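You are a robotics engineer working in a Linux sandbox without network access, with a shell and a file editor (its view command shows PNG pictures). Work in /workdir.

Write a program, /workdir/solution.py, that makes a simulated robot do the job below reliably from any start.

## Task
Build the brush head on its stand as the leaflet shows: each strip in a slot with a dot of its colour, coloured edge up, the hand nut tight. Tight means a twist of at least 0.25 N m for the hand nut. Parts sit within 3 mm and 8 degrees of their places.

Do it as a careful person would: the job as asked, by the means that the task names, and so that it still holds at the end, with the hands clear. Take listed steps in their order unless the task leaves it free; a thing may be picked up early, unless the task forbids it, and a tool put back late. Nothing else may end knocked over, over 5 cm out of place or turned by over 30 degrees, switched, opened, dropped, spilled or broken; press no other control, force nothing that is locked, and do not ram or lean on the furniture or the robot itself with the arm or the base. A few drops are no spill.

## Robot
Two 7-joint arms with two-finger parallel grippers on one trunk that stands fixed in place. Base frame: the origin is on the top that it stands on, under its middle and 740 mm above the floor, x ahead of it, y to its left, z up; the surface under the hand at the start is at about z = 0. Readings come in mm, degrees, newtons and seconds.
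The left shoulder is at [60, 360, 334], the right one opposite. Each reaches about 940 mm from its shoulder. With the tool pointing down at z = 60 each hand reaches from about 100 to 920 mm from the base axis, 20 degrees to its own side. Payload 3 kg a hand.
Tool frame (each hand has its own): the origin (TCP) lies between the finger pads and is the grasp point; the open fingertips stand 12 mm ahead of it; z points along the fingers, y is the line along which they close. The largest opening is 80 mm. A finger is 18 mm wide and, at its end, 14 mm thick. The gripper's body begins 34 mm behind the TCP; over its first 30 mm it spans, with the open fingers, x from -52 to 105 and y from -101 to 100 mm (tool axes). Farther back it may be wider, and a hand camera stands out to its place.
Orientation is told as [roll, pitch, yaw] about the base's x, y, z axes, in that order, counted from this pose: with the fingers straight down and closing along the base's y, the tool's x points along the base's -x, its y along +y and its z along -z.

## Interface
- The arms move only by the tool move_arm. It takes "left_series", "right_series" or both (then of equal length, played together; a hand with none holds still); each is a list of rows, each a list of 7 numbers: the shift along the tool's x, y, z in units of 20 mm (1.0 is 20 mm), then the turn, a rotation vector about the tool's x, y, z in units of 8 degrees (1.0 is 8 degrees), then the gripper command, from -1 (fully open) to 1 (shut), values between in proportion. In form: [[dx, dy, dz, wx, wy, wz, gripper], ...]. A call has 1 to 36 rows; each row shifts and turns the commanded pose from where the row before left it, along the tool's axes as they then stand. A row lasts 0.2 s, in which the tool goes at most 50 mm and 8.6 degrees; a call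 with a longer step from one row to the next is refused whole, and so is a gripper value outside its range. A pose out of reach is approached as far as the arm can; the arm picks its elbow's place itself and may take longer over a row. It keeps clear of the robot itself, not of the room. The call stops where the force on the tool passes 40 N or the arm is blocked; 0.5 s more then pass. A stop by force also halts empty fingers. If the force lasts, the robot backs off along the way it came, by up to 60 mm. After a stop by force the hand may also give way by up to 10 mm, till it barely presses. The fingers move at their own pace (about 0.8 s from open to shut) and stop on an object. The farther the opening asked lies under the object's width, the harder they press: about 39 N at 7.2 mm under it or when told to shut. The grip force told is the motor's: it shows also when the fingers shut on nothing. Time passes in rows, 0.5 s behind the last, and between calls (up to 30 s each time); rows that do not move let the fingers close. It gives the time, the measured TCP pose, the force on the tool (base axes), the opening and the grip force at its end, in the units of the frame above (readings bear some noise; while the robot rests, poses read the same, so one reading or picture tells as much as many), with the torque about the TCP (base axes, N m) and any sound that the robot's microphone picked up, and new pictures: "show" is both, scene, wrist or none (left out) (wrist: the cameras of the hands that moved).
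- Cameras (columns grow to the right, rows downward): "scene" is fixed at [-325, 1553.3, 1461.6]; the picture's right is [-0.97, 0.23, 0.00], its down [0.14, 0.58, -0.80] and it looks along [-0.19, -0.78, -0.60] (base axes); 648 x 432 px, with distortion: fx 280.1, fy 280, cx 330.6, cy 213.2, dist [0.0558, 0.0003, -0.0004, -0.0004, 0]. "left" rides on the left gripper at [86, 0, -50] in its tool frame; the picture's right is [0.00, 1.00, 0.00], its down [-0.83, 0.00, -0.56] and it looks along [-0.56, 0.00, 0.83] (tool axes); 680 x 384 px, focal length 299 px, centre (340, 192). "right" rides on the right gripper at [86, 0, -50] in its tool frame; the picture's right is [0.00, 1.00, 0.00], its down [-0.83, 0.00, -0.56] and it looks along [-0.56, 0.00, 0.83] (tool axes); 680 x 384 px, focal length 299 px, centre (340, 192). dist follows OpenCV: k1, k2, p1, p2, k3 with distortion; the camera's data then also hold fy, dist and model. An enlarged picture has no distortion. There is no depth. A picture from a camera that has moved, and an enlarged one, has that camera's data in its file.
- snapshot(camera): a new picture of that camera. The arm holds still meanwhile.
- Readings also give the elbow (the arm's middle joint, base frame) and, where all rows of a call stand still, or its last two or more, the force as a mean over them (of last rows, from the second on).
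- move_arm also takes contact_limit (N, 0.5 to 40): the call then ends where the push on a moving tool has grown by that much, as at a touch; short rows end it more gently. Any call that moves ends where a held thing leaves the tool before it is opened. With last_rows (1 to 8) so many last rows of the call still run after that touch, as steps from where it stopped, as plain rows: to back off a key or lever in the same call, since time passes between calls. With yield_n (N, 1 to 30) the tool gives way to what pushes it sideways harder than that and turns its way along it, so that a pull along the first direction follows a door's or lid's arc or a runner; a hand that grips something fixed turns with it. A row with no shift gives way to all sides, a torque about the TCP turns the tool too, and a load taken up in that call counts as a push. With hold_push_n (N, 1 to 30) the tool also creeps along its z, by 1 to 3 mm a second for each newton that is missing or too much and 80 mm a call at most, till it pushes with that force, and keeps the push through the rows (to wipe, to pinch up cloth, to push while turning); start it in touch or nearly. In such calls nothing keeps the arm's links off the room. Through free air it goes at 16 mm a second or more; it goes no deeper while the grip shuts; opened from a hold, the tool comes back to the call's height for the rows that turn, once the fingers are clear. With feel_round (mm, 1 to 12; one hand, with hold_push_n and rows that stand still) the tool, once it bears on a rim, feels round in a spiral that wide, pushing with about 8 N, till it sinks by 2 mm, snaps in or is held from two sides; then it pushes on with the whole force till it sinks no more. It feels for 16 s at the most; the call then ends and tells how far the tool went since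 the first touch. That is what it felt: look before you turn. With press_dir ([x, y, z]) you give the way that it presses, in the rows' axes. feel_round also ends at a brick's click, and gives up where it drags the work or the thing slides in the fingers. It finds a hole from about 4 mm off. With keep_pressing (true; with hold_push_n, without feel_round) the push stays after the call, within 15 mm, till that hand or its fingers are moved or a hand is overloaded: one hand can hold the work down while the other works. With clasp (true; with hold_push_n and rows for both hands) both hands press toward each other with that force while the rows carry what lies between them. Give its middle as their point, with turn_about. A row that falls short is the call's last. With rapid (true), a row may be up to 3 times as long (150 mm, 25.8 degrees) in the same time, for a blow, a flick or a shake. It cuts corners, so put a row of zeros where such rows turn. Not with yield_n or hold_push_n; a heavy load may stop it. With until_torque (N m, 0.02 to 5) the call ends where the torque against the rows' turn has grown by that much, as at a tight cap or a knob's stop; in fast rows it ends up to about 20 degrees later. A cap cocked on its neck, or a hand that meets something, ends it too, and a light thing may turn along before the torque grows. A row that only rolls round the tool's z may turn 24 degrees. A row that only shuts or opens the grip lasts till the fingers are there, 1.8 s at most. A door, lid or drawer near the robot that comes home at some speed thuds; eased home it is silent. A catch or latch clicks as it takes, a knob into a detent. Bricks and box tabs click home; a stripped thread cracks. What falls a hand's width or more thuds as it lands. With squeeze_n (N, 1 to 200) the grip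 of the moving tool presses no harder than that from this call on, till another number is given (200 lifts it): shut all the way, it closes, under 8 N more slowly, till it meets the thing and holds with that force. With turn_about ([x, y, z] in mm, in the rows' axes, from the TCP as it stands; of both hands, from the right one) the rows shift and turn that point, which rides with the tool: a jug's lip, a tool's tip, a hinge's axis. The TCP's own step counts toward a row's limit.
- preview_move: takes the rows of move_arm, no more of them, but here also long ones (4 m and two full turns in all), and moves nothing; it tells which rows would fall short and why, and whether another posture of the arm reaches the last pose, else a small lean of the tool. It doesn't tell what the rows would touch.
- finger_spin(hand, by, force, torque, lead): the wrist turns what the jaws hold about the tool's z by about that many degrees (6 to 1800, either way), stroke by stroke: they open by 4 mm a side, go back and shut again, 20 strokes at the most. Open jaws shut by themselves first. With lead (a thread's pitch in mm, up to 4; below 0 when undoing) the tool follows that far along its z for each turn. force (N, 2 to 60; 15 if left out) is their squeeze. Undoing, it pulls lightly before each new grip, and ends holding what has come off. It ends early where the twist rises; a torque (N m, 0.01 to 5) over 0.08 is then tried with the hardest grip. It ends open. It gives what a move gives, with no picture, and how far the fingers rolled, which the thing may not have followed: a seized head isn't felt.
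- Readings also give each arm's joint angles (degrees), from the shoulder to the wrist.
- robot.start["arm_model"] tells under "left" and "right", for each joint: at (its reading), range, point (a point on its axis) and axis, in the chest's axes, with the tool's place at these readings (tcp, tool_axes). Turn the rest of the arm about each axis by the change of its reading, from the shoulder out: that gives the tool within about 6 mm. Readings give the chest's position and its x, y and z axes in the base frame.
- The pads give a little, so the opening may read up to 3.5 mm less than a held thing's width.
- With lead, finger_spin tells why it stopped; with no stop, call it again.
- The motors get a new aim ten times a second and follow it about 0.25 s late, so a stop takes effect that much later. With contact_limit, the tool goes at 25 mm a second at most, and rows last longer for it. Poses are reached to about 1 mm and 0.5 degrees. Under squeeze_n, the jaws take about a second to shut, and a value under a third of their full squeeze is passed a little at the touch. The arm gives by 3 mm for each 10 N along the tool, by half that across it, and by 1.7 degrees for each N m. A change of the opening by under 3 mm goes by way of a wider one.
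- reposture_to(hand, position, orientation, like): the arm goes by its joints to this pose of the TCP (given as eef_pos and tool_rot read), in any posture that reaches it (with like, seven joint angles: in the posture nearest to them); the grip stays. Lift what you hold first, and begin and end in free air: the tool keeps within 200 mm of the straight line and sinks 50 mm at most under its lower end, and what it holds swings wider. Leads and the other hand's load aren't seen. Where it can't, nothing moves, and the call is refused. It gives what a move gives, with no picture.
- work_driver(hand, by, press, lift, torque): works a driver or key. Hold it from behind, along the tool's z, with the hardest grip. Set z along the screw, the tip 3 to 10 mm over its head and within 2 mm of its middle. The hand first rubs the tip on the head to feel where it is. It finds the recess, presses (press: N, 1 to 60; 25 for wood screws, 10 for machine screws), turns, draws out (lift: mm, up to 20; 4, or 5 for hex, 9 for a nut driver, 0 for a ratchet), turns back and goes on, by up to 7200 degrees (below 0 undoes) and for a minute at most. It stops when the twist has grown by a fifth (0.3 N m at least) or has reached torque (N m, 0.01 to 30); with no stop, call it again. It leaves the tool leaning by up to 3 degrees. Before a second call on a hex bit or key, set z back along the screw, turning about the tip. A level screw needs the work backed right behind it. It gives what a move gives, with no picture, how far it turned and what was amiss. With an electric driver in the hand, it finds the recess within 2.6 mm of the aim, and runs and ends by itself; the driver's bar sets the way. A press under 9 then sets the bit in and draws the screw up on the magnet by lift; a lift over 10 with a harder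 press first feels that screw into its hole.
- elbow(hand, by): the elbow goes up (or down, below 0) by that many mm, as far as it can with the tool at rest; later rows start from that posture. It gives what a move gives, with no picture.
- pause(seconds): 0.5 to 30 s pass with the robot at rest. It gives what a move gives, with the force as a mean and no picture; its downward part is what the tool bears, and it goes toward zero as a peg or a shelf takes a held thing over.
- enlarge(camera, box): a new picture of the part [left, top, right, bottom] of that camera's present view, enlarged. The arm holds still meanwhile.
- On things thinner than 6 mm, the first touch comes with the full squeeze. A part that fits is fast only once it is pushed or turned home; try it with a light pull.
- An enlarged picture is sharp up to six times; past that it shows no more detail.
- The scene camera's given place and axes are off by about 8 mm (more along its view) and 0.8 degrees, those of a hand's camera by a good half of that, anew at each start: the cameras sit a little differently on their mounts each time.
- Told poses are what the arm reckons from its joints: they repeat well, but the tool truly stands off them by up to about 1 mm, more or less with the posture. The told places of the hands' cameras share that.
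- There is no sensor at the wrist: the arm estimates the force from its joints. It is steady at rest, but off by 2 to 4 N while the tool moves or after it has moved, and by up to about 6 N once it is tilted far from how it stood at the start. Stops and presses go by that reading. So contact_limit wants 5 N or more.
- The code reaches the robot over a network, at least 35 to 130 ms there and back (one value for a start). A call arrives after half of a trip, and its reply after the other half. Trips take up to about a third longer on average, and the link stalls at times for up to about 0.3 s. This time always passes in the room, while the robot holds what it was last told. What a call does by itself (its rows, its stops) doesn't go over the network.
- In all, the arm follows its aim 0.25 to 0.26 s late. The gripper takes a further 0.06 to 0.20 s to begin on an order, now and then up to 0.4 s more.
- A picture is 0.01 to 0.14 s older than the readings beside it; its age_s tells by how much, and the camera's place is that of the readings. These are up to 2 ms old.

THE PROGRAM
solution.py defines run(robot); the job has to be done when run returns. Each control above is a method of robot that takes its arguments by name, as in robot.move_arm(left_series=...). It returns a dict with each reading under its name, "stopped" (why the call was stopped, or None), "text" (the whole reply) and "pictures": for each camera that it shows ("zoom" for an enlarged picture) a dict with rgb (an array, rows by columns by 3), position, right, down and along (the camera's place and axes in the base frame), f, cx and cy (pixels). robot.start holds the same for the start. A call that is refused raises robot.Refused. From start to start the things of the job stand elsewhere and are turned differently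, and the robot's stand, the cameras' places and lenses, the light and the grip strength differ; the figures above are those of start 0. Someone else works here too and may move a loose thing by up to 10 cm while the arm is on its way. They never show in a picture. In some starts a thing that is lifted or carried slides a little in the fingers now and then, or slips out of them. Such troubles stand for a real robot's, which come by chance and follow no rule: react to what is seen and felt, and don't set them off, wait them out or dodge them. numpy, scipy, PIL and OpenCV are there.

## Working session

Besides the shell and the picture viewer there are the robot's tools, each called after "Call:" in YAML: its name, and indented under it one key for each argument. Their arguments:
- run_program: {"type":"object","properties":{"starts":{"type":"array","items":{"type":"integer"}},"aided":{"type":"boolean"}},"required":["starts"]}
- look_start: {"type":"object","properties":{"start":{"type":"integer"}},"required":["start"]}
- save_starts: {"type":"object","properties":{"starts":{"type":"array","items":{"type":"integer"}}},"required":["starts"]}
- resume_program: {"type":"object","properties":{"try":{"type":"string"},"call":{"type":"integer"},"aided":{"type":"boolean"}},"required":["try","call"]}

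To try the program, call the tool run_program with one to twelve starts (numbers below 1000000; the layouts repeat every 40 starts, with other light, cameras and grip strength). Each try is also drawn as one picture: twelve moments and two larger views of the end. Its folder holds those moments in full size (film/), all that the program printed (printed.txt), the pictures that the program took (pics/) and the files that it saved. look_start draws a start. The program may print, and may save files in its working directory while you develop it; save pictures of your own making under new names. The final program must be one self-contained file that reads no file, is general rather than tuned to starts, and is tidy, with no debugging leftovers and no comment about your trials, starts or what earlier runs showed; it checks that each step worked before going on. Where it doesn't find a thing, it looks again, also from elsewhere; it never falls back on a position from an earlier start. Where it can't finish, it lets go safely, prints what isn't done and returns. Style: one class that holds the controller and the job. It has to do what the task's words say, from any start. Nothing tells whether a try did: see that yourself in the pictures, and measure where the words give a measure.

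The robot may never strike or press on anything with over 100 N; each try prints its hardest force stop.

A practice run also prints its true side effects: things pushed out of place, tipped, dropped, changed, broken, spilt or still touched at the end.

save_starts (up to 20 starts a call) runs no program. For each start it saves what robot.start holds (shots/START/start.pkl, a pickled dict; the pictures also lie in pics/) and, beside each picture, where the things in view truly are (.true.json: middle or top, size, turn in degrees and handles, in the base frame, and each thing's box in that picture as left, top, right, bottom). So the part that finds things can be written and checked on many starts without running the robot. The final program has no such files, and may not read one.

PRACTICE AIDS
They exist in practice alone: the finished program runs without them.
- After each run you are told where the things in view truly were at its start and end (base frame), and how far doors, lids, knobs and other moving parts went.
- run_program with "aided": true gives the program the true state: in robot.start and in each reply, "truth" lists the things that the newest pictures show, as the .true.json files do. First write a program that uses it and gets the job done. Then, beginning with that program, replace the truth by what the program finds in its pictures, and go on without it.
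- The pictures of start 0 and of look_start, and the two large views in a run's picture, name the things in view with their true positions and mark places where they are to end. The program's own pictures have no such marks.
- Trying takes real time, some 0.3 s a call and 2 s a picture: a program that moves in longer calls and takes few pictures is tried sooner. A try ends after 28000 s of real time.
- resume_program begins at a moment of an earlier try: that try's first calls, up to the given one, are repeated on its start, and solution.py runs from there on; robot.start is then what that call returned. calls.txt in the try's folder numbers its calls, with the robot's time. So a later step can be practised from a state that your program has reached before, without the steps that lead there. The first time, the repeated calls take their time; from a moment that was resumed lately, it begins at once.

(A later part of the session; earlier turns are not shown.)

```bash
cd /workdir && cat dev/lg.sh dev/fails.sh; W=210 dev/lg.sh 020_start35 60 240 | head -70; echo; W=210 dev/lg.sh 020_start18 60 240 | head -90
```

```text
#!/bin/bash
# lg.sh run t0 t1 [extra exclude regex]
awk -v a=${2:-0} -v b=${3:-99999} '$1>=a && $1<=b || $1!~/^[0-9]/' /workdir/runs/$1/log.txt | grep -vE "= swing .*True|= enter .*True|stays_in_reach|= is_seen.*True|= go_look|> look_in_hand|> look_at_|> look_again|> find_on_stand|plan_set_down${4:+|$4}" | sed -E 's/ +\([0-9.]+s\)$//; s/  +/ /g; s/\[ /[/g; s/\. /  /g; s/  +/ /g' | cut -c1-${W:-190}
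#!/bin/bash
# fails.sh RUN : context of failed picks
awk '/> pick/{buf="";on=1} on{buf=buf $0 "\n"} /< pick -> False/{printf "%s\n", buf; on=0} /< pick -> True/{on=0}' /workdir/runs/$1/log.txt | grep -vE "= swing .*True|= enter .*True|= is_seen.*True|> look_again" | sed -E 's/ +\([0-9.]+s\)$//; s/  +/ /g; s/\[ /[/g; s/\. /  /g; s/  +/ /g' | cut -c1-${W:-210}
 62.2 47 < calibrate -> True
 62.2 47 = spot_leaflet [14: <shot 1>] -> [493.4 118.5 0 ]
 62.2 47 = plan_mount left ring [0 0 0.] -> (<way left c9 [364.6 95.2 127.5] lean0 yaw150>,<way left c9 [364.6 95.2 127.5] lean0 yaw-30>)
 62.2 47 = plan_mount right ring [0 0 0.] -> (<way right c9 [364.6 95.2 127.5] lean0 yaw150>,<way right c9 [364.6 95.2 127.5] lean0 yaw-30>)
 62.2 47 > examine washer [249.6 140.3 22 ]
 62.2 48 fit [15] <washer [249.1 139.8 21.3] t2 y-0 s1.00/64> d [-0.1 0.4 -0.5 3.9 5.2 -0 ] err [-0.9 -0.2 -0.7] t0
 62.2 48 fit [15] <washer [249 139.9 20.4] t2 y-124 s1.00/64> d [-0.7 1.4 6.6 -4.2 -10.3 -2.8] err [-1 -0.1 -1.6] t0
 62.2 48 fit [15] <washer [248.8 140.4 16.9] t1 y3 s0.98/64> d [-0.2 -0.2 3.5 -7.8 -20.6 3.1] err [-1.2 0.4 -5.1] t0
 62.2 48 fit [15] <washer [248.9 140.1 19 ] t2 y-64 s1.00/64> d [-0.6 0 5.5 5.9 -22.2 -4.5] err [-1.1 0.1 -3 ] t0
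 62.2 48 fit [15] <washer [248.9 140.2 18.1] t2 y-176 s1.00/64> d [-1 0.3 4.4 1.1 -7.9 4 ] err [-1.1 0.2 -3.9] t0
 62.2 48 fit [15] <washer [249 140 20.1] t1 y-57 s0.96/70> d [-0.3 0.3 3.2 4.6 -24.9 0.8] err [-1 -0 -1.9] t0
 62.2 48 fit [15] <washer [248.6 140.7 17.2] t16 y-89 s1.00/64> d [0.7 0.2 0.2 -2.5 -10.4 -1 ] err [-1.4 0.7 -4.8] t0
 62.2 48 fit [15] <washer [249.1 139.9 20.8] t2 y-119 s1.00/64> d [-0.5 0.4 3.7 1.3 -24.7 0.8] err [-0.9 -0.1 -1.2] t0
 62.2 48 fit [15] <washer [249.1 139.7 22 ] t0 y-2 s1.00/64> d [0 -0 0 -0 -0 -1.5] err [-0.9 -0.3 0 ] t0
 62.2 48 < examine -> <washer [249.1 139.7 22 ] t0 y-2 s1.00/64>
 62.2 48 > examine hub [466 278 56.]
 73.7 52 fit [16] <hub [443.9 265.9 39.7] t89 y61 s0.34/75> d [-7.9 0.4 -0.5 0.2 8.3 1.3] err [43.9 -136.1 6.7] t18
 73.7 52 fit [16] <hub [483.1 256.9 38 ] t81 y164 s0.36/206> d [-0.2 0.3 0.1 1.3 0 -1.2] err [83.1 -145.1 5 ] t18
 73.7 52 fit [16] <hub [480.1 258.2 36.7] t83 y-153 s0.20/79> d [0.7 0.5 0.3 0.4 2.3 1.8] err [80.1 -143.8 3.7] t18
 73.7 52 fit [16] <hub [442.5 261 25.3] t81 y62 s0.32/261> d [5.6 -2.9 -1.2 -0.7 1.2 1.6] err [42.5 -141 -7.7] t18
 73.7 52 fit [16] <hub [442.2 258.6 31 ] t78 y67 s0.37/285> d [0.5 -0.6 -0.3 1.1 1.2 -2.1] err [42.2 -143.4 -2 ] t18
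 73.7 52 fit [16] <hub [442.1 256.2 30.2] t95 y-116 s0.52/74> d [8.1 1.1 -2.7 -0.4 4.9 2.4] err [42.1 -145.8 -2.8] t18
 73.7 52 fit [16] <hub [442.1 256.2 30.2] t85 y-116 s0.52/74> d [8.1 -1.1 2.7 -0.4 -4.9 -2.4] err [42.1 -145.8 -2.8] t18
 73.7 52 fit [16] <hub [482.9 265.7 38 ] t76 y-106 s0.32/248> d [-0.3 0.7 0.5 0.3 -0.7 0.6] err [82.9 -136.3 5 ] t18
 73.7 52 = is_seen <shot 16> <hub [442.1 256.2 30.2] t95 y-116 s0.52/74> -> False
 73.7 52 < examine -> None
 73.7 52 > examine hub [400 412 56.]
 77.2 55 fit [17] <hub [399.8 402.2 33.8] t18 y16 s0.90/237> d [-2.5 -5.2 8.2 -11 5.6 -0.7] err [-0.2 0.2 0.8] t18
 77.2 55 fit [17] <hub [399.8 402.1 33.8] t18 y61 s0.96/238> d [-0.8 -0.9 1.6 -2.7 0.8 0.9] err [-0.2 0.1 0.8] t18
 77.2 55 fit [17] <hub [400.4 416.3 33.7] t15 y-119 s0.78/220> d [-2.6 -0.9 2.2 -0.4 4.7 1.6] err [0.4 14.3 0.7] t18
 77.2 55 fit [17] <hub [399.8 402.2 33.8] t18 y-164 s0.89/238> d [5.5 5 3 12.5 -13.7 0.7] err [-0.2 0.2 0.8] t18
 77.2 55 fit [17] <hub [399.8 402.2 33.8] t18 y16 s0.90/237> d [0.5 -5.9 1.6 -15.6 -2.6 -2.6] err [-0.2 0.2 0.8] t18
 77.2 55 fit [17] <hub [399.8 402.1 33.8] t18 y153 s0.97/237> d [-0.6 1.3 2.5 1.6 1.2 -2.9] err [-0.2 0.1 0.8] t18
 77.2 55 fit [17] <hub [400.3 416.5 34.1] t16 y-27 s0.78/221> d [-0.3 3 1.7 5.8 -0.6 -3 ] err [0.3 14.5 1.1] t18
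 77.2 55 fit [17] <hub [399.8 402.1 33.9] t18 y108 s0.90/238> d [2.1 -1.8 -1.2 -3.5 -5.5 -0.7] err [-0.2 0.1 0.9] t18
 77.2 55 fit [17] <hub [399.9 409.6 25.1] t0 y152 s0.70/216> d [-0.1 0.2 0.1 0 0 -0.1] err [-0.1 7.6 -7.9] t18
 77.2 55 < examine -> <hub [399.8 402.1 33.8] t18 y153 s0.97/237>
 77.2 55 > examine flange [358 -184 14.]
 84.5 59 fit [18] <flange [357 -181.9 17.3] t6 y0 s0.98/64> d [-0 0.2 1.6 0.4 -1.9 -0 ] err [-1 0.1 1.3] t0
 84.5 59 fit [18] <flange [356.9 -181.8 14.6] t3 y-123 s0.77/64> d [0.4 0 4.1 3 -10.7 -2.7] err [-1.1 0.2 -1.4] t0
 84.5 59 fit [18] <flange [357 -181.9 15.6] t5 y-177 s0.92/64> d [-0.7 0 4.7 -1.5 -6.7 3.5] err [-1 0.1 -0.4] t0
 84.5 59 fit [18] <flange [357 -181.9 15 ] t5 y57 s0.83/64> d [-0.3 0.3 4.2 -3.4 -6.1 -3.1] err [-1 0.1 -1 ] t0
 84.5 59 fit [18] <flange [356.9 -181.8 14.8] t3 y-58 s0.73/64> d [-0.1 0.1 4.1 -0.7 -12.3 2.3] err [-1.1 0.2 -1.2] t0
 84.5 59 fit [18] <flange [356.9 -181.8 14.8] t4 y3 s0.84/64> d [-0.3 -0.4 4.1 -3.9 -10.1 2.9] err [-1.1 0.2 -1.2] t0
 84.5 59 fit [18] <flange [356.9 -181.8 14.9] t4 y117 s0.84/64> d [-0.2 -0.2 4.1 0.7 -5.3 -2.6] err [-1.1 0.2 -1.1] t0
 84.5 59 fit [18] <flange [357 -181.8 17.4] t4 y-120 s1.00/64> d [0.8 0.1 0.8 3.9 -26.2 0.6] err [-1 0.2 1.4] t0
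 84.5 59 fit [18] <flange [356.9 -181.7 16.2] t0 y-119 s1.00/64> d [0.1 0.1 0.2 0 -0 1 ] err [-1.1 0.3 0.2] t0
 84.5 59 < examine -> <flange [356.9 -181.7 16.2] t0 y-119 s1.00/64>
 84.5 59 > examine flange [132 190 14.]
 90.3 62 fit [19] <flange [129 192.1 5.8] t5 y0 s1.00/64> d [-0 0.2 2.3 3.8 3.1 -0 ] err [-1 1.1 1.8] t0
 90.3 62 fit [19] <flange [129 192.1 8.6] t4 y-125 s1.00/64> d [1.2 -0.8 -1.7 -8.8 -13.7 -4.8] err [-1 1.1 4.6] t0
 90.3 62 fit [19] <flange [129 192.1 8.2] t5 y-55 s1.00/64> d [0.2 0.1 -2.5 -1.3 -3.9 5 ] err [-1 1.1 4.2] t0
 90.3 62 fit [19] <flange [129 192.1 8.6] t5 y6 s1.00/64> d [0.5 0.4 -2 8.9 -12.4 5.3] err [-1 1.1 4.6] t0
 90.3 62 fit [19] <flange [129.1 192.1 9 ] t4 y-175 s1.00/64> d [1.3 0.4 -1.3 1.8 -16.5 3.9] err [-0.9 1.1 5 ] t0
 90.3 62 fit [19] <flange [129 192.1 9.5] t4 y55 s1.00/64> d [0.4 -0 -1.2 -1.3 -10.5 -3.6] err [-1 1.1 5.5] t0
 90.3 62 fit [19] <flange [129 192 9.] t3 y114 s1.00/64> d [0.5 -0.2 -1.5 -4.3 -18.5 -4.7] err [-1 1 5.] t0
 90.3 62 fit [19] <flange [130.1 192 15.8] t14 y-174 s0.53/64> d [0.7 -0.7 -1.1 -6.5 -9.7 6.6] err [0.1 1 11.8] t0
 90.3 62 fit [19] <flange [129 191.9 4 ] t0 y2 s1.00/64> d [-0.2 0.1 -0 0 0 1.9] err [-1 0.9 -0 ] t0
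 90.3 62 < examine -> <flange [129 191.9 4 ] t0 y2 s1.00/64>
 90.3 62 > examine nut [246 294 14.]
 90.3 63 fit [20] <nut [250 289.1 19.7] t1 y2 s0.88/95> d [0.4 1 -1.2 0.7 -0.9 2.2] err [0 1.1 -0.3] t0
 90.3 63 fit [20] <nut [250.2 289.2 19.3] t1 y-88 s0.93/95> d [1.8 -2.6 6 -0.6 -6.1 1.8] err [0.2 1.2 -0.7] t0
 90.3 63 fit [20] <nut [250.2 289.2 19.3] t1 y-88 s0.93/95> d [2 -1.9 3.3 -14.3 -18.8 2.9] err [0.2 1.2 -0.7] t0
 90.3 63 fit [20] <nut [250.3 289.2 19.3] t1 y-178 s0.93/95> d [2.2 1.6 5.9 -1 -7.9 2.1] err [0.3 1.2 -0.7] t0
 90.3 63 fit [20] <nut [255.7 292.4 22.9] t57 y-120 s0.50/102> d [-3.4 1.2 4.2 11.9 20.4 4.3] err [5.7 4.4 2.9] t0
 90.3 63 fit [20] <nut [250.2 289.2 19.4] t1 y-43 s0.93/95> d [-0.6 -3 5.6 3.3 -8.6 1.6] err [0.2 1.2 -0.6] t0
 90.3 63 fit [20] <nut [249.6 288.6 24 ] t171 y-179 s0.44/119> d [1.2 -0.7 -3.5 0.2 -1.2 -1.1] err [-0.4 0.6 4 ] t0
 90.3 63 fit [20] <nut [250.3 289.2 19.3] t1 y137 s0.93/95> d [0.2 3.1 5.7 0.6 -8.4 1.5] err [0.3 1.2 -0.7] t0
 90.3 63 fit [20] <nut [249.7 288.8 20.3] t0 y137 s0.87/95> d [0 0.1 0.3 -0 0 0 ] err [-0.3 0.8 0.3] t0
 90.3 63 < examine -> <nut [249.7 288.8 20.3] t0 y137 s0.87/95>

 68.1 49 < calibrate -> True
 68.1 49 = spot_leaflet [14: <shot 1>] -> [504.6 92.5 0 ]
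 68.1 49 = plan_mount left ring [0 0 0.] -> (<way left c9 [365.4 44.5 127.5] lean0 yaw-120>,<way left c9 [365.4 44.5 127.5] lean0 yaw-30>)
 68.1 49 = plan_mount right ring [0 0 0.] -> (<way right c9 [365.4 44.5 127.5] lean0 yaw-120>,<way right c9 [365.4 44.5 127.5] lean0 yaw60>)
 68.1 49 > examine washer [250.5 89.9 22 ]
 68.1 50 fit [15] <washer [249.8 89.5 22.1] t4 y0 s1.00/64> d [0.6 0 0.3 2.6 -4.9 0 ] err [-0.2 -0.5 0.1] t0
 68.1 50 fit [15] <washer [249.5 90.2 17.2] t2 y-114 s0.69/64> d [-0 0.6 3.6 6.1 -17.6 4.7] err [-0.5 0.2 -4.8] t0
 68.1 50 fit [15] <washer [249.5 89.9 18.8] t4 y-3 s0.72/64> d [0.1 -1.1 5.2 2.9 -6.6 -4.3] err [-0.5 -0.1 -3.2] t0
 68.1 50 fit [15] <washer [249.6 90 18.9] t2 y-57 s1.00/64> d [-0.4 -0.3 5.3 -2 -22 2.3] err [-0.4 -0 -3.1] t0
 68.1 50 fit [15] <washer [249.8 89.7 21.2] t3 y-89 s1.00/64> d [-0.4 0.5 4.2 -1.2 -26.7 1.2] err [-0.2 -0.3 -0.8] t0
 68.1 50 fit [15] <washer [249.7 89.7 21.1] t3 y-60 s1.00/64> d [-0.3 0.2 4 -8 -25.7 1 ] err [-0.3 -0.3 -0.9] t0
 68.1 50 fit [15] <washer [249.4 90.3 16.4] t4 y55 s0.75/64> d [-0.3 -0.8 2.7 -0.1 -5 -4.9] err [-0.6 0.3 -5.6] t0
 68.1 50 fit [15] <washer [249.7 89.8 20.4] t2 y-178 s1.00/64> d [-1.5 0.5 6.5 7.8 -14.7 1.9] err [-0.3 -0.2 -1.6] t0
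 68.1 50 fit [15] <washer [249.8 89.7 22 ] t0 y1 s1.00/64> d [-0 0 -0 -0 0 0.7] err [-0.2 -0.3 -0 ] t0
 68.1 50 < examine -> <washer [249.8 89.7 22 ] t0 y1 s1.00/64>
 68.1 50 > examine hub [480 128 56.]
 78.8 54 fit [16] <hub [497.9 127.9 40.1] t86 y-119 s0.20/79> d [-3.5 0.7 -0.1 0 5.5 0.7] err [224.9 -238.1 9.1] t13
 78.8 54 fit [16] <hub [479.4 118.4 38.4] t78 y-2 s0.23/231> d [-3.3 -1.1 0.4 -0 3 -0.5] err [206.4 -247.6 7.4] t13
 78.8 54 fit [16] <hub [497.9 131.5 39.4] t83 y-128 s0.16/79> d [-2.9 -1.2 0.5 1 1.9 -2.2] err [224.9 -234.5 8.4] t13
 78.8 54 fit [16] <hub [480 107.2 36.5] t79 y70 s0.27/287> d [0.2 1.5 0.3 2.4 0.9 0.3] err [207 -258.8 5.5] t13
 78.8 54 fit [16] <hub [451.7 121.2 31.4] t81 y62 s0.21/255> d [0.9 1.5 -0.2 0.9 -0.1 5 ] err [178.7 -244.8 0.4] t13
 78.8 54 fit [16] <hub [499.4 127.9 32.1] t83 y156 s0.33/89> d [-0.7 -0.2 0.9 -1.1 -1.5 -0.7] err [226.4 -238.1 1.1] t13
 78.8 54 fit [16] <hub [499.7 126.6 33.4] t96 y11 s0.32/89> d [-1.5 0.8 -2.2 2.5 5 0.7] err [226.7 -239.4 2.4] t13
 78.8 54 fit [16] <hub [497.9 138 34.1] t78 y-124 s0.22/288> d [1.1 -1.8 -0.4 -2.3 3 -6.9] err [224.9 -228 3.1] t13
 78.8 54 fit [16] <hub [480 127.8 24.9] t0 y-1 s0.04/216> d [0 -0.1 -0.1 0 0 -1 ] err [207 -238.2 -6.1] t13
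 78.8 54 = is_seen <shot 16> <hub [480 127.8 24.9] t180 y-1 s0.04/216> -> False
 78.8 54 < examine -> None
 78.8 54 > examine hub [274 372 56.]
 82.6 57 fit [17] <hub [273.6 365.1 32 ] t13 y157 s0.92/216> d [0.1 1.4 0.6 3 -0.8 0.7] err [0.6 -0.9 1 ] t13
 82.6 57 fit [17] <hub [273.6 365.2 31.9] t13 y20 s1.00/216> d [-1.5 -3.1 6.6 -6.1 4.1 3.2] err [0.6 -0.8 0.9] t13
 82.6 57 fit [17] <hub [273.6 365.2 31.8] t13 y-24 s0.92/216> d [4.4 -8.2 1.7 -20.4 -11.3 0.2] err [0.6 -0.8 0.8] t13
 82.6 57 fit [17] <hub [273.6 365.2 31.9] t13 y-160 s1.00/216> d [4.7 5.3 1.6 13.1 -12.5 3.3] err [0.6 -0.8 0.9] t13
 82.6 57 fit [17] <hub [273.5 365.2 31.9] t13 y65 s0.92/216> d [-1.2 -5.5 1.2 -12.9 2.8 -3.3] err [0.5 -0.8 0.9] t13
 82.6 57 fit [17] <hub [273.6 365.2 31.9] t13 y-115 s0.92/216> d [8.6 -1.6 1.7 -3 -20.7 -0.9] err [0.6 -0.8 0.9] t13
 82.6 57 fit [17] <hub [273.5 365.2 31.9] t13 y20 s1.00/216> d [1.5 -4.7 -0 -10.9 -3.8 1.6] err [0.5 -0.8 0.9] t13
 82.6 57 fit [17] <hub [251.6 361.8 29.7] t76 y-22 s0.28/140> d [1.3 -1 0.3 -0.4 1.4 -0.7] err [-21.4 -4.2 -1.3] t13
 82.6 57 fit [17] <hub [273.6 370.4 25.2] t0 y21 s0.88/216> d [-0 -0.1 0.2 -0 -0 0.1] err [0.6 4.4 -5.8] t13
 82.6 57 < examine -> <hub [273.5 365.2 31.9] t13 y20 s1.00/216>
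 82.6 57 > examine flange [262 -210 14.]
 88.4 60 fit [18] <flange [264.7 -206.1 17.7] t5 y0 s0.98/64> d [-0.2 -0.1 2.1 -1.1 0.5 0.1] err [0.7 -0.1 1.7] t0
 88.4 60 fit [18] <flange [264.7 -206.2 15 ] t4 y-63 s0.66/64> d [-0.5 -0.2 4.2 2 -5.5 -2.8] err [0.7 -0.2 -1 ] t0
 88.4 60 fit [18] <flange [264.7 -206.2 15.1] t3 y117 s0.75/64> d [0.1 0 4.4 -1.5 -11.8 -2.7] err [0.7 -0.2 -0.9] t0
 88.4 60 fit [18] <flange [264.7 -206.2 14.9] t3 y-117 s0.67/64> d [-0.3 0.1 4.2 -1.7 -6.4 2.8] err [0.7 -0.2 -1.1] t0
 88.4 60 fit [18] <flange [264.6 -206.2 14.9] t3 y-4 s0.58/64> d [-0.8 0.1 4.1 -2.8 -8.4 -2.7] err [0.6 -0.2 -1.1] t0
 88.4 60 fit [18] <flange [264.6 -206.3 15.1] t2 y57 s0.72/64> d [-0.4 0.7 4.2 1.7 -10.5 -2.5] err [0.6 -0.3 -0.9] t0
 88.4 60 fit [18] <flange [264.6 -206.2 14.9] t3 y-177 s0.64/64> d [-0.5 0.3 4.2 -3.4 -9.1 2.6] err [0.6 -0.2 -1.1] t0
 88.4 60 fit [18] <flange [264.7 -206.1 17.9] t5 y-1 s0.98/64> d [0.3 0.1 1 5.2 -22.3 0.4] err [0.7 -0.1 1.9] t0
 88.4 60 fit [18] <flange [264.7 -206.3 16.2] t0 y-6 s0.93/64> d [-0 0.2 0.2 0 0 -6.3] err [0.7 -0.3 0.2] t0
 88.4 60 < examine -> <flange [264.7 -206.3 16.2] t0 y-6 s0.93/64>
 88.4 60 > examine flange [106 -4 14.]
 93.9 64 fit [19] <flange [102.6 -7.3 5.7] t3 y0 s0.94/64> d [0.3 0.1 1.3 3 -6.9 0 ] err [0.6 -0.3 1.7] t0
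 93.9 64 fit [19] <flange [102.7 -7.2 9.6] t2 y-125 s0.92/64> d [1.4 -0 -1.5 1.3 -13.3 -4.6] err [0.7 -0.2 5.6] t0
 93.9 64 fit [19] <flange [102.7 -7.2 10.4] t3 y123 s0.89/64> d [0.7 0.3 -1 -6.9 -11.6 4 ] err [0.7 -0.2 6.4] t0
 93.9 64 fit [19] <flange [102.7 -7.2 10 ] t4 y-175 s0.89/64> d [1 -0.1 -1.4 1.6 -12.2 4.9] err [0.7 -0.2 6 ] t0
 93.9 64 fit [19] <flange [102.6 -7.1 9.5] t3 y-55 s0.90/64> d [0.9 -1 -1.7 -5.2 -12.6 5.7] err [0.6 -0.1 5.5] t0
 93.9 64 fit [19] <flange [102.7 -7.3 9.9] t5 y55 s0.92/64> d [0 0.7 -1.7 2.3 -6.1 -6 ] err [0.7 -0.3 5.9] t0
 93.9 64 fit [19] <flange [102.7 -7.3 10.4] t6 y5 s1.00/64> d [0.6 0.3 -1 -0.1 -11.8 3.7] err [0.7 -0.3 6.4] t0
 93.9 64 fit [19] <flange [103.1 -6.8 15.9] t7 y-126 s0.61/64> d [1.8 -0.8 -1.1 -2.7 -17.2 -4.6] err [1.1 0.2 11.9] t0
 93.9 64 fit [19] <flange [102.4 -7.3 4.2] t0 y1 s0.79/64> d [-0.3 -0.3 0.2 -0 -0 -4.1] err [0.4 -0.3 0.2] t0
 93.9 64 < examine -> <flange [102.7 -7.3 10.4] t6 y5 s1.00/64>
 93.9 64 > examine nut [194 64 14.]
 93.9 65 fit [20] <nut [196 62.3 10.9] t18 y-179 s1.00/69> d [0.4 0.3 -2.3 6 -3.5 1 ] err [1 -0.7 0.9] t17
 93.9 65 fit [20] <nut [196 62.3 10.9] t18 y-133 s1.00/69> d [2.7 -0.1 -5.6 4.3 -16.4 3.1] err [1 -0.7 0.9] t17
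 93.9 65 fit [20] <nut [196 62.3 10.9] t17 y-89 s1.00/69> d [0.2 0.9 -2.6 4 -6.8 2.9] err [1 -0.7 0.9] t17
 93.9 65 fit [20] <nut [196 62.3 10.8] t17 y1 s1.00/69> d [1.4 -0.7 2.5 -6.1 -11.4 1.7] err [1 -0.7 0.8] t17
 93.9 65 fit [20] <nut [195.6 65.1 10.4] t26 y-83 s0.94/64> d [0.6 1.4 -7 3.7 2.2 4 ] err [0.6 2.1 0.4] t17
 93.9 65 fit [20] <nut [196 62.3 10.9] t18 y-179 s1.00/69> d [2 -0.1 -6.1 6 -6.4 0.2] err [1 -0.7 0.9] t17
 93.9 65 fit [20] <nut [196 62.3 10.9] t18 y-179 s1.00/69> d [0.8 -3.8 -6.2 -8.8 -2.4 -1.1] err [1 -0.7 0.9] t17
 93.9 65 fit [20] <nut [196 62.3 10.9] t17 y134 s1.00/69> d [1.1 -2.2 -2.5 -10.1 -1.9 -1.2] err [1 -0.7 0.9] t17
 93.9 65 fit [20] <nut [194.4 62.8 8.1] t0 y-178 s0.57/95> d [-0.1 0.1 0.1 0 0 1.6] err [-0.6 -0.2 -1.9] t17
 93.9 65 < examine -> <nut [196 62.3 10.9] t18 y-179 s1.00/69>
 93.9 65 > examine ring [164 274 14.]
 99.6 68 fit [21] <ring [163.6 273.1 7.7] t2 y-5 s0.94/85> d [-0.6 -0.5 0.1 -6.3 4 -4.6] err [0.6 0.1 -0.3] t0
 99.6 68 fit [21] <ring [164.2 272.6 10.8] t2 y-130 s0.92/85> d [0.9 -0.6 -0.7 -3.8 -8.7 -9.4] err [1.2 -0.4 2.8] t0
 99.6 68 fit [21] <ring [163.9 272.8 9.5] t1 y165 s0.93/85> d [1.5 0.4 -1.9 7.2 -6.7 -15.5] err [0.9 -0.2 1.5] t0
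 99.6 68 fit [21] <ring [163.9 272.9 9.3] t2 y-63 s0.92/85> d [0.9 -0.9 -2.3 -4.2 -9.9 -2.5] err [0.9 -0.1 1.3] t0
 99.6 68 fit [21] <ring [163.7 273 8.5] t2 y-14 s0.95/85> d [0.5 1.8 -2.9 7.1 -9.9 -15.3] err [0.7 -0 0.5] t0
 99.6 68 fit [21] <ring [164.2 272.6 10.7] t0 y122 s0.90/85> d [1.5 0.3 -0.6 -0.6 -9 1.8] err [1.2 -0.4 2.7] t0
 99.6 68 fit [21] <ring [161.9 274 15.4] t29 y-27 s0.82/85> d [-0.8 0.8 -0 0.8 5.4 2.4] err [-1.1 1 7.4] t0
 99.6 68 fit [21] <ring [164.7 272.3 13.1] t1 y63 s0.91/85> d [0.9 -0.4 1.6 -1.4 -9.2 2.8] err [1.7 -0.7 5.1] t0
 99.6 68 fit [21] <ring [163.5 273 8 ] t0 y-17 s0.95/80> d [0.1 -0 0 -0 -0 -2.3] err [0.5 0 0 ] t0
 99.6 68 < examine -> <ring [163.5 273 8 ] t0 y-17 s0.95/80>
 99.6 68 > examine ring [172 -126 14.]
 107.7 74 fit [22] <ring [172.6 -124.6 10.6] t2 y0 s0.79/64> d [0.3 -0.5 2.4 -6.5 -4.3 0.4] err [-0.4 -0.6 2.6] t0
 107.7 74 fit [22] <ring [173.5 -124.2 11.3] t7 y-121 s0.80/64> d [0.9 -0.5 -0.7 -2.1 -9.1 -0 ] err [0.5 -0.2 3.3] t0
 107.7 74 fit [22] <ring [172.4 -124.8 10.9] t3 y0 s0.79/64> d [1 -0.1 -1 -1.8 -6.1 0.1] err [-0.6 -0.8 2.9] t0
 107.7 74 fit [22] <ring [172.4 -124.9 11 ] t4 y60 s0.80/64> d [1.3 0.3 -0.7 1.3 -5.1 -0.2] err [-0.6 -0.9 3 ] t0
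 107.7 74 fit [22] <ring [172.9 -124.8 10.6] t2 y120 s0.80/64> d [1.1 0.1 -1.3 0.5 -6.7 -0.5] err [-0.1 -0.8 2.6] t0
 107.7 74 fit [22] <ring [173.5 -124.2 11.4] t7 y-180 s0.76/64> d [1 0.5 -0.7 2.8 -8.9 -0.3] err [0.5 -0.2 3.4] t0
 107.7 74 fit [22] <ring [172.4 -124.7 10.8] t3 y-60 s0.80/64> d [1.2 -0.1 -1.2 -3 -8.7 -0 ] err [-0.6 -0.7 2.8] t0
```

```bash
cd /workdir && sed -i 's/|plan_set_down\${4:+|\$4}"/|plan_set_down${FIT:-| fit \\[|> examine}${4:+|$4}"/' dev/lg.sh && cat dev/lg.sh | tail -1; W=170 dev/lg.sh 020_start35 95 240 | head -32; echo; W=170 dev/lg.sh 020_start18 107 240 | head -40
```

```text
awk -v a=${2:-0} -v b=${3:-99999} '$1>=a && $1<=b || $1!~/^[0-9]/' /workdir/runs/$1/log.txt | grep -vE "= swing .*True|= enter .*True|stays_in_reach|= is_seen.*True|= go_look|> look_in_hand|> look_at_|> look_again|> find_on_stand|plan_set_down${FIT:-| fit \[|> examine}${4:+|$4}" | sed -E 's/ +\([0-9.]+s\)$//; s/  +/ /g; s/\[ /[/g; s/\. /  /g; s/  +/ /g' | cut -c1-${W:-190}
 96.3 67 < examine -> <ring [170 340.5 8 ] t0 y-5 s0.90/75>
 96.3 67 < survey -> None
 96.3 67 > clear_the_way
 96.3 67 = plan_mount left flange [0 0 9.6] -> (<way left c0 [364.8 95.2 174.6] lean0 yaw-45>,<way left c0 [364.8 95.2 174.6] lean0 yaw-15>)
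 96.3 67 = plan_mount right flange [0 0 9.6] -> (<way right c0 [364.8 95.2 174.6] lean0 yaw180>,<way right c0 [364.8 95.2 174.6] lean0 yaw-150>)
 96.3 67 = plan_fetch <flange [356.9 -181.7 16.2] t0 y-119 s1.00/64> -> [4: <way left c0 [356.9 -181.7 25.8] lean0 yaw-74>]
 96.3 67 = plan_mount left ring [0 0 6.] -> (<way left c3 [364.8 95.2 175 ] lean0 yaw-30>,<way left c3 [364.8 95.2 175 ] lean0 yaw-60>)
 96.3 67 = plan_mount right ring [-0 0 6.] -> (<way right c3 [364.8 95.2 175 ] lean0 yaw-135>,<way right c3 [364.8 95.2 175 ] lean0 yaw-165>)
 96.3 67 = plan_fetch <ring [158.5 72.2 8.1] t0 y8 s0.98/88> -> [4: <way right c3 [158.5 72.2 14.1] lean0 yaw-97>]
 96.3 67 = plan_mount right washer [0 0 11.4] -> (<way right c4 [364.8 95.2 174.5] lean0 yaw-150>,<way right c4 [364.8 95.2 174.5] lean0 yaw90>)
 96.3 67 = plan_mount right washer [2 0 9.4] -> (<way right c4 [364.7 95.2 176.1] lean12 yaw-135>,<way right c4 [364.7 95.2 176.1] lean12 yaw45>)
 96.3 67 = plan_fetch <washer [249.1 139.7 22 ] t0 y-2 s1.00/64> -> [4: <way right c16 [249.1 139.7 31.6] lean12 yaw-17>]
 96.3 67 = plan_mount right nut [-0 0 8.] -> (<way right c0 [364.8 95.2 180 ] lean0 yaw180>,<way right c0 [364.8 95.2 180 ] lean0 yaw-150>)
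 96.3 67 = plan_fetch <nut [249.7 288.8 20.3] t0 y137 s0.87/95> -> (<way right c8 [249.7 288.8 28.3] lean0 yaw137>,<way right c8 [249.7 288.8 28.3] lean0 yaw-178>)
 96.3 67 < clear_the_way -> None
 96.3 67 > do_step ring
 96.3 67 = plan_mount left ring [0 0 6.] -> (<way left c3 [364.8 95.2 175 ] lean0 yaw-30>,<way left c3 [364.8 95.2 175 ] lean0 yaw-60>)
 96.3 67 = plan_mount right ring [-0 0 6.] -> (<way right c3 [364.8 95.2 175 ] lean0 yaw-135>,<way right c3 [364.8 95.2 175 ] lean0 yaw-165>)
 96.3 67 = plan_fetch <ring [158.5 72.2 8.1] t0 y8 s0.98/88> -> [4: <way right c3 [158.5 72.2 14.1] lean0 yaw-97>]
 96.3 67 = plan_fetch <ring [170 340.5 8 ] t0 y-5 s0.90/75> -> ()
 96.3 67 = plan_fetch <ring [170 340.5 8 ] t0 y-5 s0.90/75> -> ()
 96.3 67 > shift_part <ring [170 340.5 8 ] t0 y-5 s0.90/75>
 96.3 67 = plan_shift <ring [170 340.5 8 ] t0 y-5 s0.90/75> -> (<way left c66 [172.5 335 22.8] lean47 yaw-65>,<way left c66 [172.5 335 22.8] lean47 yaw-65>)
 96.3 67 > pick <ring [170 340.5 8 ] t0 y-5 s0.90/75> <way left c66 [172.5 335 22.8] lean47 yaw-65>
 108.9 72 preview left hand would fall short: row 2 (row 2: the arm would meet the robot's body; short by 39.0 mm and 0.0 degrees; no clear posture reaches the last pose 
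 108.9 72 = enter <way left c66 [172.5 335 22.8] lean47 yaw-65> -> False
 108.9 72 < pick -> False
 108.9 72 < shift_part -> None
 108.9 72 = plan_mount left ring [0 0 6.] -> (<way left c3 [364.8 95.2 175 ] lean0 yaw-30>,<way left c3 [364.8 95.2 175 ] lean0 yaw-60>)
 108.9 72 = plan_mount right ring [-0 0 6.] -> (<way right c3 [364.8 95.2 175 ] lean0 yaw-135>,<way right c3 [364.8 95.2 175 ] lean0 yaw-165>)
 108.9 72 = plan_fetch <ring [158.5 72.2 8.1] t0 y8 s0.98/88> -> [4: <way right c3 [158.5 72.2 14.1] lean0 yaw-97>]
 108.9 72 = plan_fetch <ring [170 340.5 8 ] t0 y-5 s0.90/75> -> ()

 107.7 74 < examine -> <ring [172.8 -124.5 8.1] t0 y56 s0.84/64>
 107.7 74 < survey -> None
 107.7 74 > clear_the_way
 107.7 74 = plan_mount left flange [0 0 9.6] -> (<way left c0 [365.4 44.6 174.6] lean0 yaw135>,<way left c0 [365.4 44.6 174.6] lean0 yaw-45>)
 107.7 74 = plan_fetch <flange [264.7 -206.3 16.2] t0 y-6 s0.93/64> -> (<way left c0 [264.7 -206.3 25.8] lean0 yaw-111>,<way left c0 [264.7 -206.3 25.8] lean0 yaw-96>)
 107.7 74 = plan_mount right ring [2.9 0 7.9] -> (<way right c3 [365.4 44.6 177.4] lean20 yaw-120>,<way right c3 [365.4 44.6 177.4] lean20 yaw-150>)
 107.7 74 = plan_fetch <ring [163.5 273 8 ] t0 y-17 s0.95/80> -> (<way right c26 [163.4 273 16.4] lean20 yaw133>,<way right c27 [163.4 273 16.4] lean20 yaw148>)
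 107.7 74 = plan_mount left washer [-0 0 6.5] -> (<way left c4 [365.4 44.6 174.6] lean0 yaw-60>,<way left c4 [365.4 44.6 174.6] lean0 yaw-30>)
 107.7 74 = plan_mount right washer [-0 0 8.] -> (<way right c4 [365.4 44.6 174.6] lean0 yaw180>,<way right c4 [365.4 44.6 174.6] lean0 yaw150>)
 107.7 74 = plan_mount left washer [1.7 0 7.9] -> (<way left c4 [365.4 44.6 176.2] lean12 yaw-45>,<way left c4 [365.4 44.6 176.2] lean12 yaw135>)
 107.7 74 = plan_mount right washer [1.7 0 7.9] -> (<way right c4 [365.4 44.6 176.2] lean12 yaw-120>,<way right c4 [365.4 44.6 176.2] lean12 yaw60>)
 107.7 74 = plan_fetch <washer [249.8 89.7 22 ] t0 y1 s1.00/64> -> [8: <way right c17 [249.8 89.7 30.1] lean12 yaw1>]
 107.7 74 = plan_mount left nut [0 0 8.] -> (<way left c0 [365.4 44.6 180 ] lean0 yaw-30>,<way left c0 [365.4 44.6 180 ] lean0 yaw-60>)
 107.7 74 = plan_mount right nut [0 0 8.] -> (<way right c0 [365.4 44.6 180 ] lean0 yaw150>,<way right c0 [365.4 44.6 180 ] lean0 yaw-120>)
 107.7 74 = plan_fetch <nut [196 62.3 10.9] t18 y-179 s1.00/69> -> [4: <way right c5 [193.6 62.3 18.5] lean18 yaw-179>]
 107.7 74 < clear_the_way -> None
 107.7 74 > do_step ring
 107.7 74 = plan_mount right ring [2.9 0 7.9] -> (<way right c3 [365.4 44.6 177.4] lean20 yaw-120>,<way right c3 [365.4 44.6 177.4] lean20 yaw-150>)
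 107.7 74 = plan_fetch <ring [163.5 273 8 ] t0 y-17 s0.95/80> -> (<way right c26 [163.4 273 16.4] lean20 yaw133>,<way right c27 [163.4 273 16.4] lean20 yaw148>)
 107.7 74 = plan_mount left ring [-0 0 6.] -> (<way left c3 [365.4 44.6 175 ] lean0 yaw-30>,<way left c3 [365.4 44.6 175 ] lean0 yaw-60>)
 107.7 74 = plan_fetch <ring [172.8 -124.5 8.1] t0 y56 s0.84/64> -> (<way left c3 [172.8 -124.5 14.1] lean0 yaw-124>,<way left c3 [172.8 -124.5 14.1] lean0 yaw26>)
 107.7 74 = plan_mount right ring [2.9 0 7.9] -> (<way right c7 [365.4 44.5 127.5] lean20 yaw-120>,<way right c8 [365.4 44.5 127.5] lean20 yaw-150>)
 107.7 74 = plan_fetch <ring [163.5 273 8 ] t0 y-17 s0.95/80> -> (<way right c31 [163.4 273 16.4] lean20 yaw133>,<way right c31 [163.4 273 16.4] lean20 yaw148>)
 107.7 74 > pick <ring [163.5 273 8 ] t0 y-17 s0.95/80> <way right c31 [163.4 273 16.4] lean20 yaw133>
 117.6 77 preview right hand would fall short: row 2 (row 2: the arm would meet the robot's body; short by 15.0 mm and 0.0 degrees; no clear posture reaches the last pose
 117.6 77 = enter <way right c31 [163.4 273 16.4] lean20 yaw133> -> False
 117.6 77 < pick -> False
 117.6 77 = plan_mount right ring [2.9 0 7.9] -> (<way right c3 [365.4 44.6 177.4] lean20 yaw-120>,<way right c3 [365.4 44.6 177.4] lean20 yaw-150>)
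 117.6 77 = plan_fetch <ring [163.5 273 8 ] t0 y-17 s0.95/80> -> (<way right c51 [163.4 273 16.4] lean20 yaw133>,<way right c52 [163.4 273 16.4] lean20 yaw148>)
 117.6 77 = plan_mount left ring [-0 0 6.] -> (<way left c3 [365.4 44.6 175 ] lean0 yaw-30>,<way left c3 [365.4 44.6 175 ] lean0 yaw-60>)
 117.6 77 = plan_fetch <ring [172.8 -124.5 8.1] t0 y56 s0.84/64> -> (<way left c3 [172.8 -124.5 14.1] lean0 yaw-124>,<way left c3 [172.8 -124.5 14.1] lean0 yaw26>)
 117.6 77 = plan_mount right ring [2.9 0 7.9] -> (<way right c7 [365.4 44.5 127.5] lean20 yaw-120>,<way right c8 [365.4 44.5 127.5] lean20 yaw-150>)
 117.6 77 = plan_fetch <ring [163.5 273 8 ] t0 y-17 s0.95/80> -> (<way right c56 [163.4 273 16.4] lean20 yaw133>,<way right c56 [163.4 273 16.4] lean20 yaw148>)
 117.6 77 > pick <ring [163.5 273 8 ] t0 y-17 s0.95/80> <way right c56 [163.4 273 16.4] lean20 yaw133>
 121.1 80 preview right hand would fall short: row 2 (row 2: the arm would meet the robot's body; short by 15.0 mm and 0.0 degrees; no clear posture reaches the last pose
 121.1 80 = enter <way right c56 [163.4 273 16.4] lean20 yaw133> -> False
 121.1 80 < pick -> False
 121.1 80 = plan_mount right ring [2.9 0 7.9] -> (<way right c3 [365.4 44.6 177.4] lean20 yaw-120>,<way right c3 [365.4 44.6 177.4] lean20 yaw-150>)
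 121.1 80 = plan_fetch <ring [163.5 273 8 ] t0 y-17 s0.95/80> -> (<way right c76 [163.4 273 16.4] lean20 yaw133>,<way right c77 [163.4 273 16.4] lean20 yaw148>)
 121.1 80 = plan_mount left ring [-0 0 6.] -> (<way left c3 [365.4 44.6 175 ] lean0 yaw-30>,<way left c3 [365.4 44.6 175 ] lean0 yaw-60>)
```

```bash
cd /workdir && for r in 35 18 23 39 38 1 9 13 0 3 4 32; do echo "== $r"; grep -E "preview|REFUSED" runs/020_start$r/log.txt | sed -E 's/^ *[0-9.]+ +[0-9]+ +//' | sort | uniq -c | sort -rn | head -6 | cut -c1-230; done; sed -n 1,60p dev/x_probe2.py; cat dev/t_base2.py
```

```text
== 35
     16 preview left hand would fall short: row 2 (row 2: the arm would meet the robot's body; short by 39.0 mm and 0.0 degrees; no clear posture reaches the last pose from here)
== 18
     16 preview right hand would fall short: row 2 (row 2: the arm would meet the robot's body; short by 15.0 mm and 0.0 degrees; no clear posture reaches the last pose from here; it does with the tool turned by [1.0
== 23
      1 preview left hand would fall short: row 1 (row 1: the arm would meet the robot's body; short by 60.0 mm and 0.0 degrees; another posture of the arm reaches the last pose)
      1 preview left hand would fall short: row 1 (row 1: joint 4 at its end (1 is at the shoulder); short by 24.0 mm and 0.0 degrees; another posture of the arm reaches the last pose)
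== 39
== 38
      1 REFUSED reposture_to it found no way there; nothing moved
== 1
== 9
== 13
      1 REFUSED reposture_to it found no way there; nothing moved
== 0
== 3
== 4
== 32
import re
def run(robot):
    j=BrushHeadJob(robot)
    for h in HANDS: j.rise(h,350)
    def scan(hand,bear,lean,yaw,z,seeds):
        u=np.array([np.cos(np.radians(bear)),np.sin(np.radians(bear)),0]); B=np.array([60,360,0.])
        R=turn(Z,bear)@turn(Y,lean)@turn(Z,yaw)@DOWN
        top=shift(*(B+230*u+215*Z))@R
        for q0 in seeds:
            q=j.first_postures(hand,top[None],q0[0])
            if q0[1]: q[:,4]=q0[1]; q[:,5]=10
            q,ok=j.inverse(hand,top[None],q,60)
            if ok[0] and j.reposture(hand,q[0],top): break
        else: print(hand,bear,lean,yaw,'no posture'); return
        poses=[shift(*(B+230*u+z*Z))@R]+[shift(*(B+r*u+z*Z))@R for r in range(190,60,-5)]
        t=robot.preview_move(**{hand+'_series':j.rows(hand,poses)})['text']
        m=re.search(r'row (\d+)',t); k=int(m.group(1))-1 if m else len(poses)
        P=poses[max(k-1,0)]; pts=apply(P,np.vstack([j.palm_points(),j.finger_points(j.jaw[hand])])); r=np.hypot(pts[:,0]-60,pts[:,1]-360)
        print(hand[0],bear,lean,yaw,z,'last ok r',195-5*(k-1),'closest r %.0f z %.0f'%(r.min(),pts[r.argmin(),2]),np.round(q[0]),t[t.find('('):][:60])
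    j.reposture('left',PARKED); j.set_jaws('right',45)
    for bear,lean,yaw,z in ((-10,0,180,16),(-10,12,180,16),(-10,25,180,18),(-10,25,180,60),(-10,40,0,16),(-10,48,0,20),(-10,0,0,16),(-10,0,90,16),(-45,0,180,16),(-45,25,180,18),(-45,40,0,16),(-70,25,180,18),(20,25,180,18),(-10,25,150,18),(-10,25,210,18)):
        scan('right',bear,lean,yaw,z,[(0,0),(30,0),(-30,0)])
    j.reposture('right',PARKED); j.set_jaws('left',69)
    for bear,lean,yaw,z in ((45,12,180,16),(45,25,180,18),(45,40,0,16),(0,25,180,18),(0,12,180,18)):
        for seed in ((40,120),(-40,-120),(40,-120),(-40,120)): scan('left',bear,lean,yaw,z,[seed])
from t_plan2 import *
for n,kind,c,t in ((35,'ring',(171,340,8),0),(23,'flange',(164,461,4),0),(39,'flange',(151,474,4),0),(0,'flange',(164,439,4),0),(0,'flange',(190,370,11),15),(0,'nut',(176,282,8),0),(0,'flange',(142,252,4),0),(0,'ring',(165,420,8),0),(0,'hub',(170,350,25),0),(0,'nut',(170,380,8),0),(0,'washer',(175,370,2),0),(0,'flange',(88,66,4),0),(0,'ring',(60,0,8),0),(0,'ring',(60,220,8),0)):
    d,j=world(n); j.builders=[h for h in HANDS if j.plan_mount(h,'ring',DOWN)]
    j.loose=[p for p in j.loose if np.linalg.norm(p.pose[:3,3]-c)>62]
    p=estimate(shift(*c)@turn(Y,-t),np.ones(6),kind); j.loose.append(p); j.built=j.finished_head()[:STEPS.index(kind)]
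    t0=time.time(); a=j.plan_fetch(p); b=[] if a else j.plan_shift(p)
    print(n,kind,c,w(a),'|',w(b),b and b[0].in_hand[:3,3],'%.1fs'%(time.time()-t0),flush=True)
```

```bash
cd /workdir && cat dev/ins.py | head -30; grep -nE "> do_step|< do_step|  ! |holds.*False" runs/020_start1/log.txt | grep -v "< do_step" | cut -c1-220 | head -60
```

```text
import re,sys,glob
for f in sorted(sum([glob.glob('/workdir/runs/%s*/log.txt'%a) for a in sys.argv[1:]],[])):
    out=[];kind=None;cur='0,0';hand='?'
    for l in open(f):
        m=re.search(r'> do_step (\w+)',l)
        if m: kind=m.group(1); out.append('|'+kind[:2])
        m=re.search(r'= move (\w)',l)
        if m: hand=m.group(1)
        m=None
        if m: cur=','.join('%g'%float(x) for x in m.group(1).split())
        m=re.search(r'< lower_onto -> (\w)',l)
        if m: out.append(hand+('+' if m.group(1)=='T' else '-')+('' if cur=='0,0' else '('+cur+')'))
        if 'left the tool' in l: out.append('DROP')
        if '> shift_part' in l: out.append('sh')
        if '> search' in l: out.append('srch')
        if '< pick -> False' in l: out.append('p!')
        if '< check_seat -> False' in l: out.append('seat!')
    print(f.split('/')[-2][4:],' '.join(out))
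177:  98.9   69  > do_step ring
224: 139.1  100  > do_step flange
271: 181.7  131  > do_step hub
372: 263.8  194  > do_step red
386: 280.3  207       ! move_arm None ['heard: thud'] [318.8, 252.5, 214.7] [1.0, 1.1, 1.1] 8.9
387: 281.8  208       ! move_arm stopped in row 1 (right hand): the held thing left the tool; the commanded pose is now the measured one [] [318.4, 253.0, 214.8] [0.7, 0.7, 1.3] 0.0
388: 283.9  209    = holds -> False (67.7, 20.0) (0.0s)
550: 385.3  272  > do_step red
613: 428.9  306  > do_step red
654: 461.5  335  > do_step red
802: 534.4  417  > do_step blue
849: 571.4  447  > do_step blue
892: 603.2  476  > do_step blue
938: 634.6  505  > do_step blue
982: 673.7  535  > do_step flange
1011: 695.3  559        ! move_arm stopped in row 22 (right hand): the force on the tool changed by as much as was asked; the commanded pose now lies on the row's line, as far along as the tool got [] [365.7, 95.4, 151.2
1033: 717.9  574  > do_step ring
1073: 750.2  604  > do_step washer
1101: 773.6  628        ! move_arm stopped in row 9 (right hand): the force on the tool changed by as much as was asked; the commanded pose now lies on the row's line, as far along as the tool got [] [367.1, 94.8, 166.2]
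1111: 782.2  637        ! move_arm stopped in row 10 (right hand): the force on the tool changed by as much as was asked; the commanded pose now lies on the row's line, as far along as the tool got [] [366.1, 95.6, 165.6
1121: 791.0  646        ! move_arm stopped in row 11 (right hand): the force on the tool changed by as much as was asked; the commanded pose now lies on the row's line, as far along as the tool got [] [367.3, 94.5, 166.2
1131: 800.2  655        ! move_arm stopped in row 11 (right hand): the force on the tool changed by as much as was asked; the commanded pose now lies on the row's line, as far along as the tool got [] [365.7, 95.6, 165.6
1141: 809.1  664        ! move_arm stopped in row 10 (right hand): the force on the tool changed by as much as was asked; the commanded pose now lies on the row's line, as far along as the tool got [] [369.1, 94.5, 166.4
1151: 818.0  673        ! move_arm stopped in row 11 (right hand): the force on the tool changed by as much as was asked; the commanded pose now lies on the row's line, as far along as the tool got [] [368.9, 95.4, 166.4
1161: 827.0  682        ! move_arm stopped in row 12 (right hand): the force on the tool changed by as much as was asked; the commanded pose now lies on the row's line, as far along as the tool got [] [369.2, 92.2, 166.2
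1171: 836.2  691        ! move_arm stopped in row 10 (right hand): the force on the tool changed by as much as was asked; the commanded pose now lies on the row's line, as far along as the tool got [] [369.0, 93.9, 166.2
1181: 845.1  700        ! move_arm stopped in row 12 (right hand): the force on the tool changed by as much as was asked; the commanded pose now lies on the row's line, as far along as the tool got [] [371.0, 93.3, 166.1
1236: 889.7  737        ! move_arm stopped in row 10 (left hand): the force on the tool changed by as much as was asked; the commanded pose now lies on the row's line, as far along as the tool got [] [366.6, 92.1, 171.4]
1246: 898.4  746        ! move_arm stopped in row 9 (left hand): the force on the tool changed by as much as was asked; the commanded pose now lies on the row's line, as far along as the tool got [] [367.5, 93.6, 171.7] 
1256: 906.8  755        ! move_arm stopped in row 10 (left hand): the force on the tool changed by as much as was asked; the commanded pose now lies on the row's line, as far along as the tool got [] [365.8, 93.3, 171.0]
1288: 921.4  772        ! move_arm stopped in row 10 (left hand): the force on the tool changed by as much as was asked; the commanded pose now lies on the row's line, as far along as the tool got [] [368.0, 91.4, 171.3]
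1298: 930.1  781        ! move_arm stopped in row 9 (left hand): the force on the tool changed by as much as was asked; the commanded pose now lies on the row's line, as far along as the tool got [] [368.8, 90.0, 171.5] 
1308: 938.4  790        ! move_arm stopped in row 9 (left hand): the force on the tool changed by as much as was asked; the commanded pose now lies on the row's line, as far along as the tool got [] [368.9, 93.6, 171.3] 
1318: 947.1  799        ! move_arm stopped in row 10 (left hand): the force on the tool changed by as much as was asked; the commanded pose now lies on the row's line, as far along as the tool got [] [370.4, 91.6, 171.3]
1333: 956.1  808        ! move_arm stopped in row 10 (left hand): the force on the tool changed by as much as was asked; the commanded pose now lies on the row's line, as far along as the tool got [] [368.7, 92.2, 171.6]
1390:1003.4  846        ! move_arm stopped in row 9 (left hand): the force on the tool changed by as much as was asked; the commanded pose now lies on the row's line, as far along as the tool got [] [365.3, 93.2, 171.7] 
1400:1011.7  855        ! move_arm stopped in row 8 (left hand): the force on the tool changed by as much as was asked; the commanded pose now lies on the row's line, as far along as the tool got [] [364.6, 92.8, 172.1] 
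1421:1028.5  869  > do_step nut
1459:1054.5  893        ! move_arm stopped in row 9 (left hand): the force on the tool changed by as much as was asked; the commanded pose now lies on the row's line, as far along as the tool got [] [365.6, 93.9, 174.4] 
1474:1063.1  902        ! move_arm stopped in row 11 (left hand): the force on the tool changed by as much as was asked; the commanded pose now lies on the row's line, as far along as the tool got [] [364.9, 94.9, 169.2]
1479:1198.2  905        ! finger_spin the twist at the wrist rose to the torque asked for [] [364.7, 94.9, 159.0] [0.4, -1.3, 1.0] 59.2
1490:1254.5  910   = holds -> False (48.2, 40.6) (0.0s)
```

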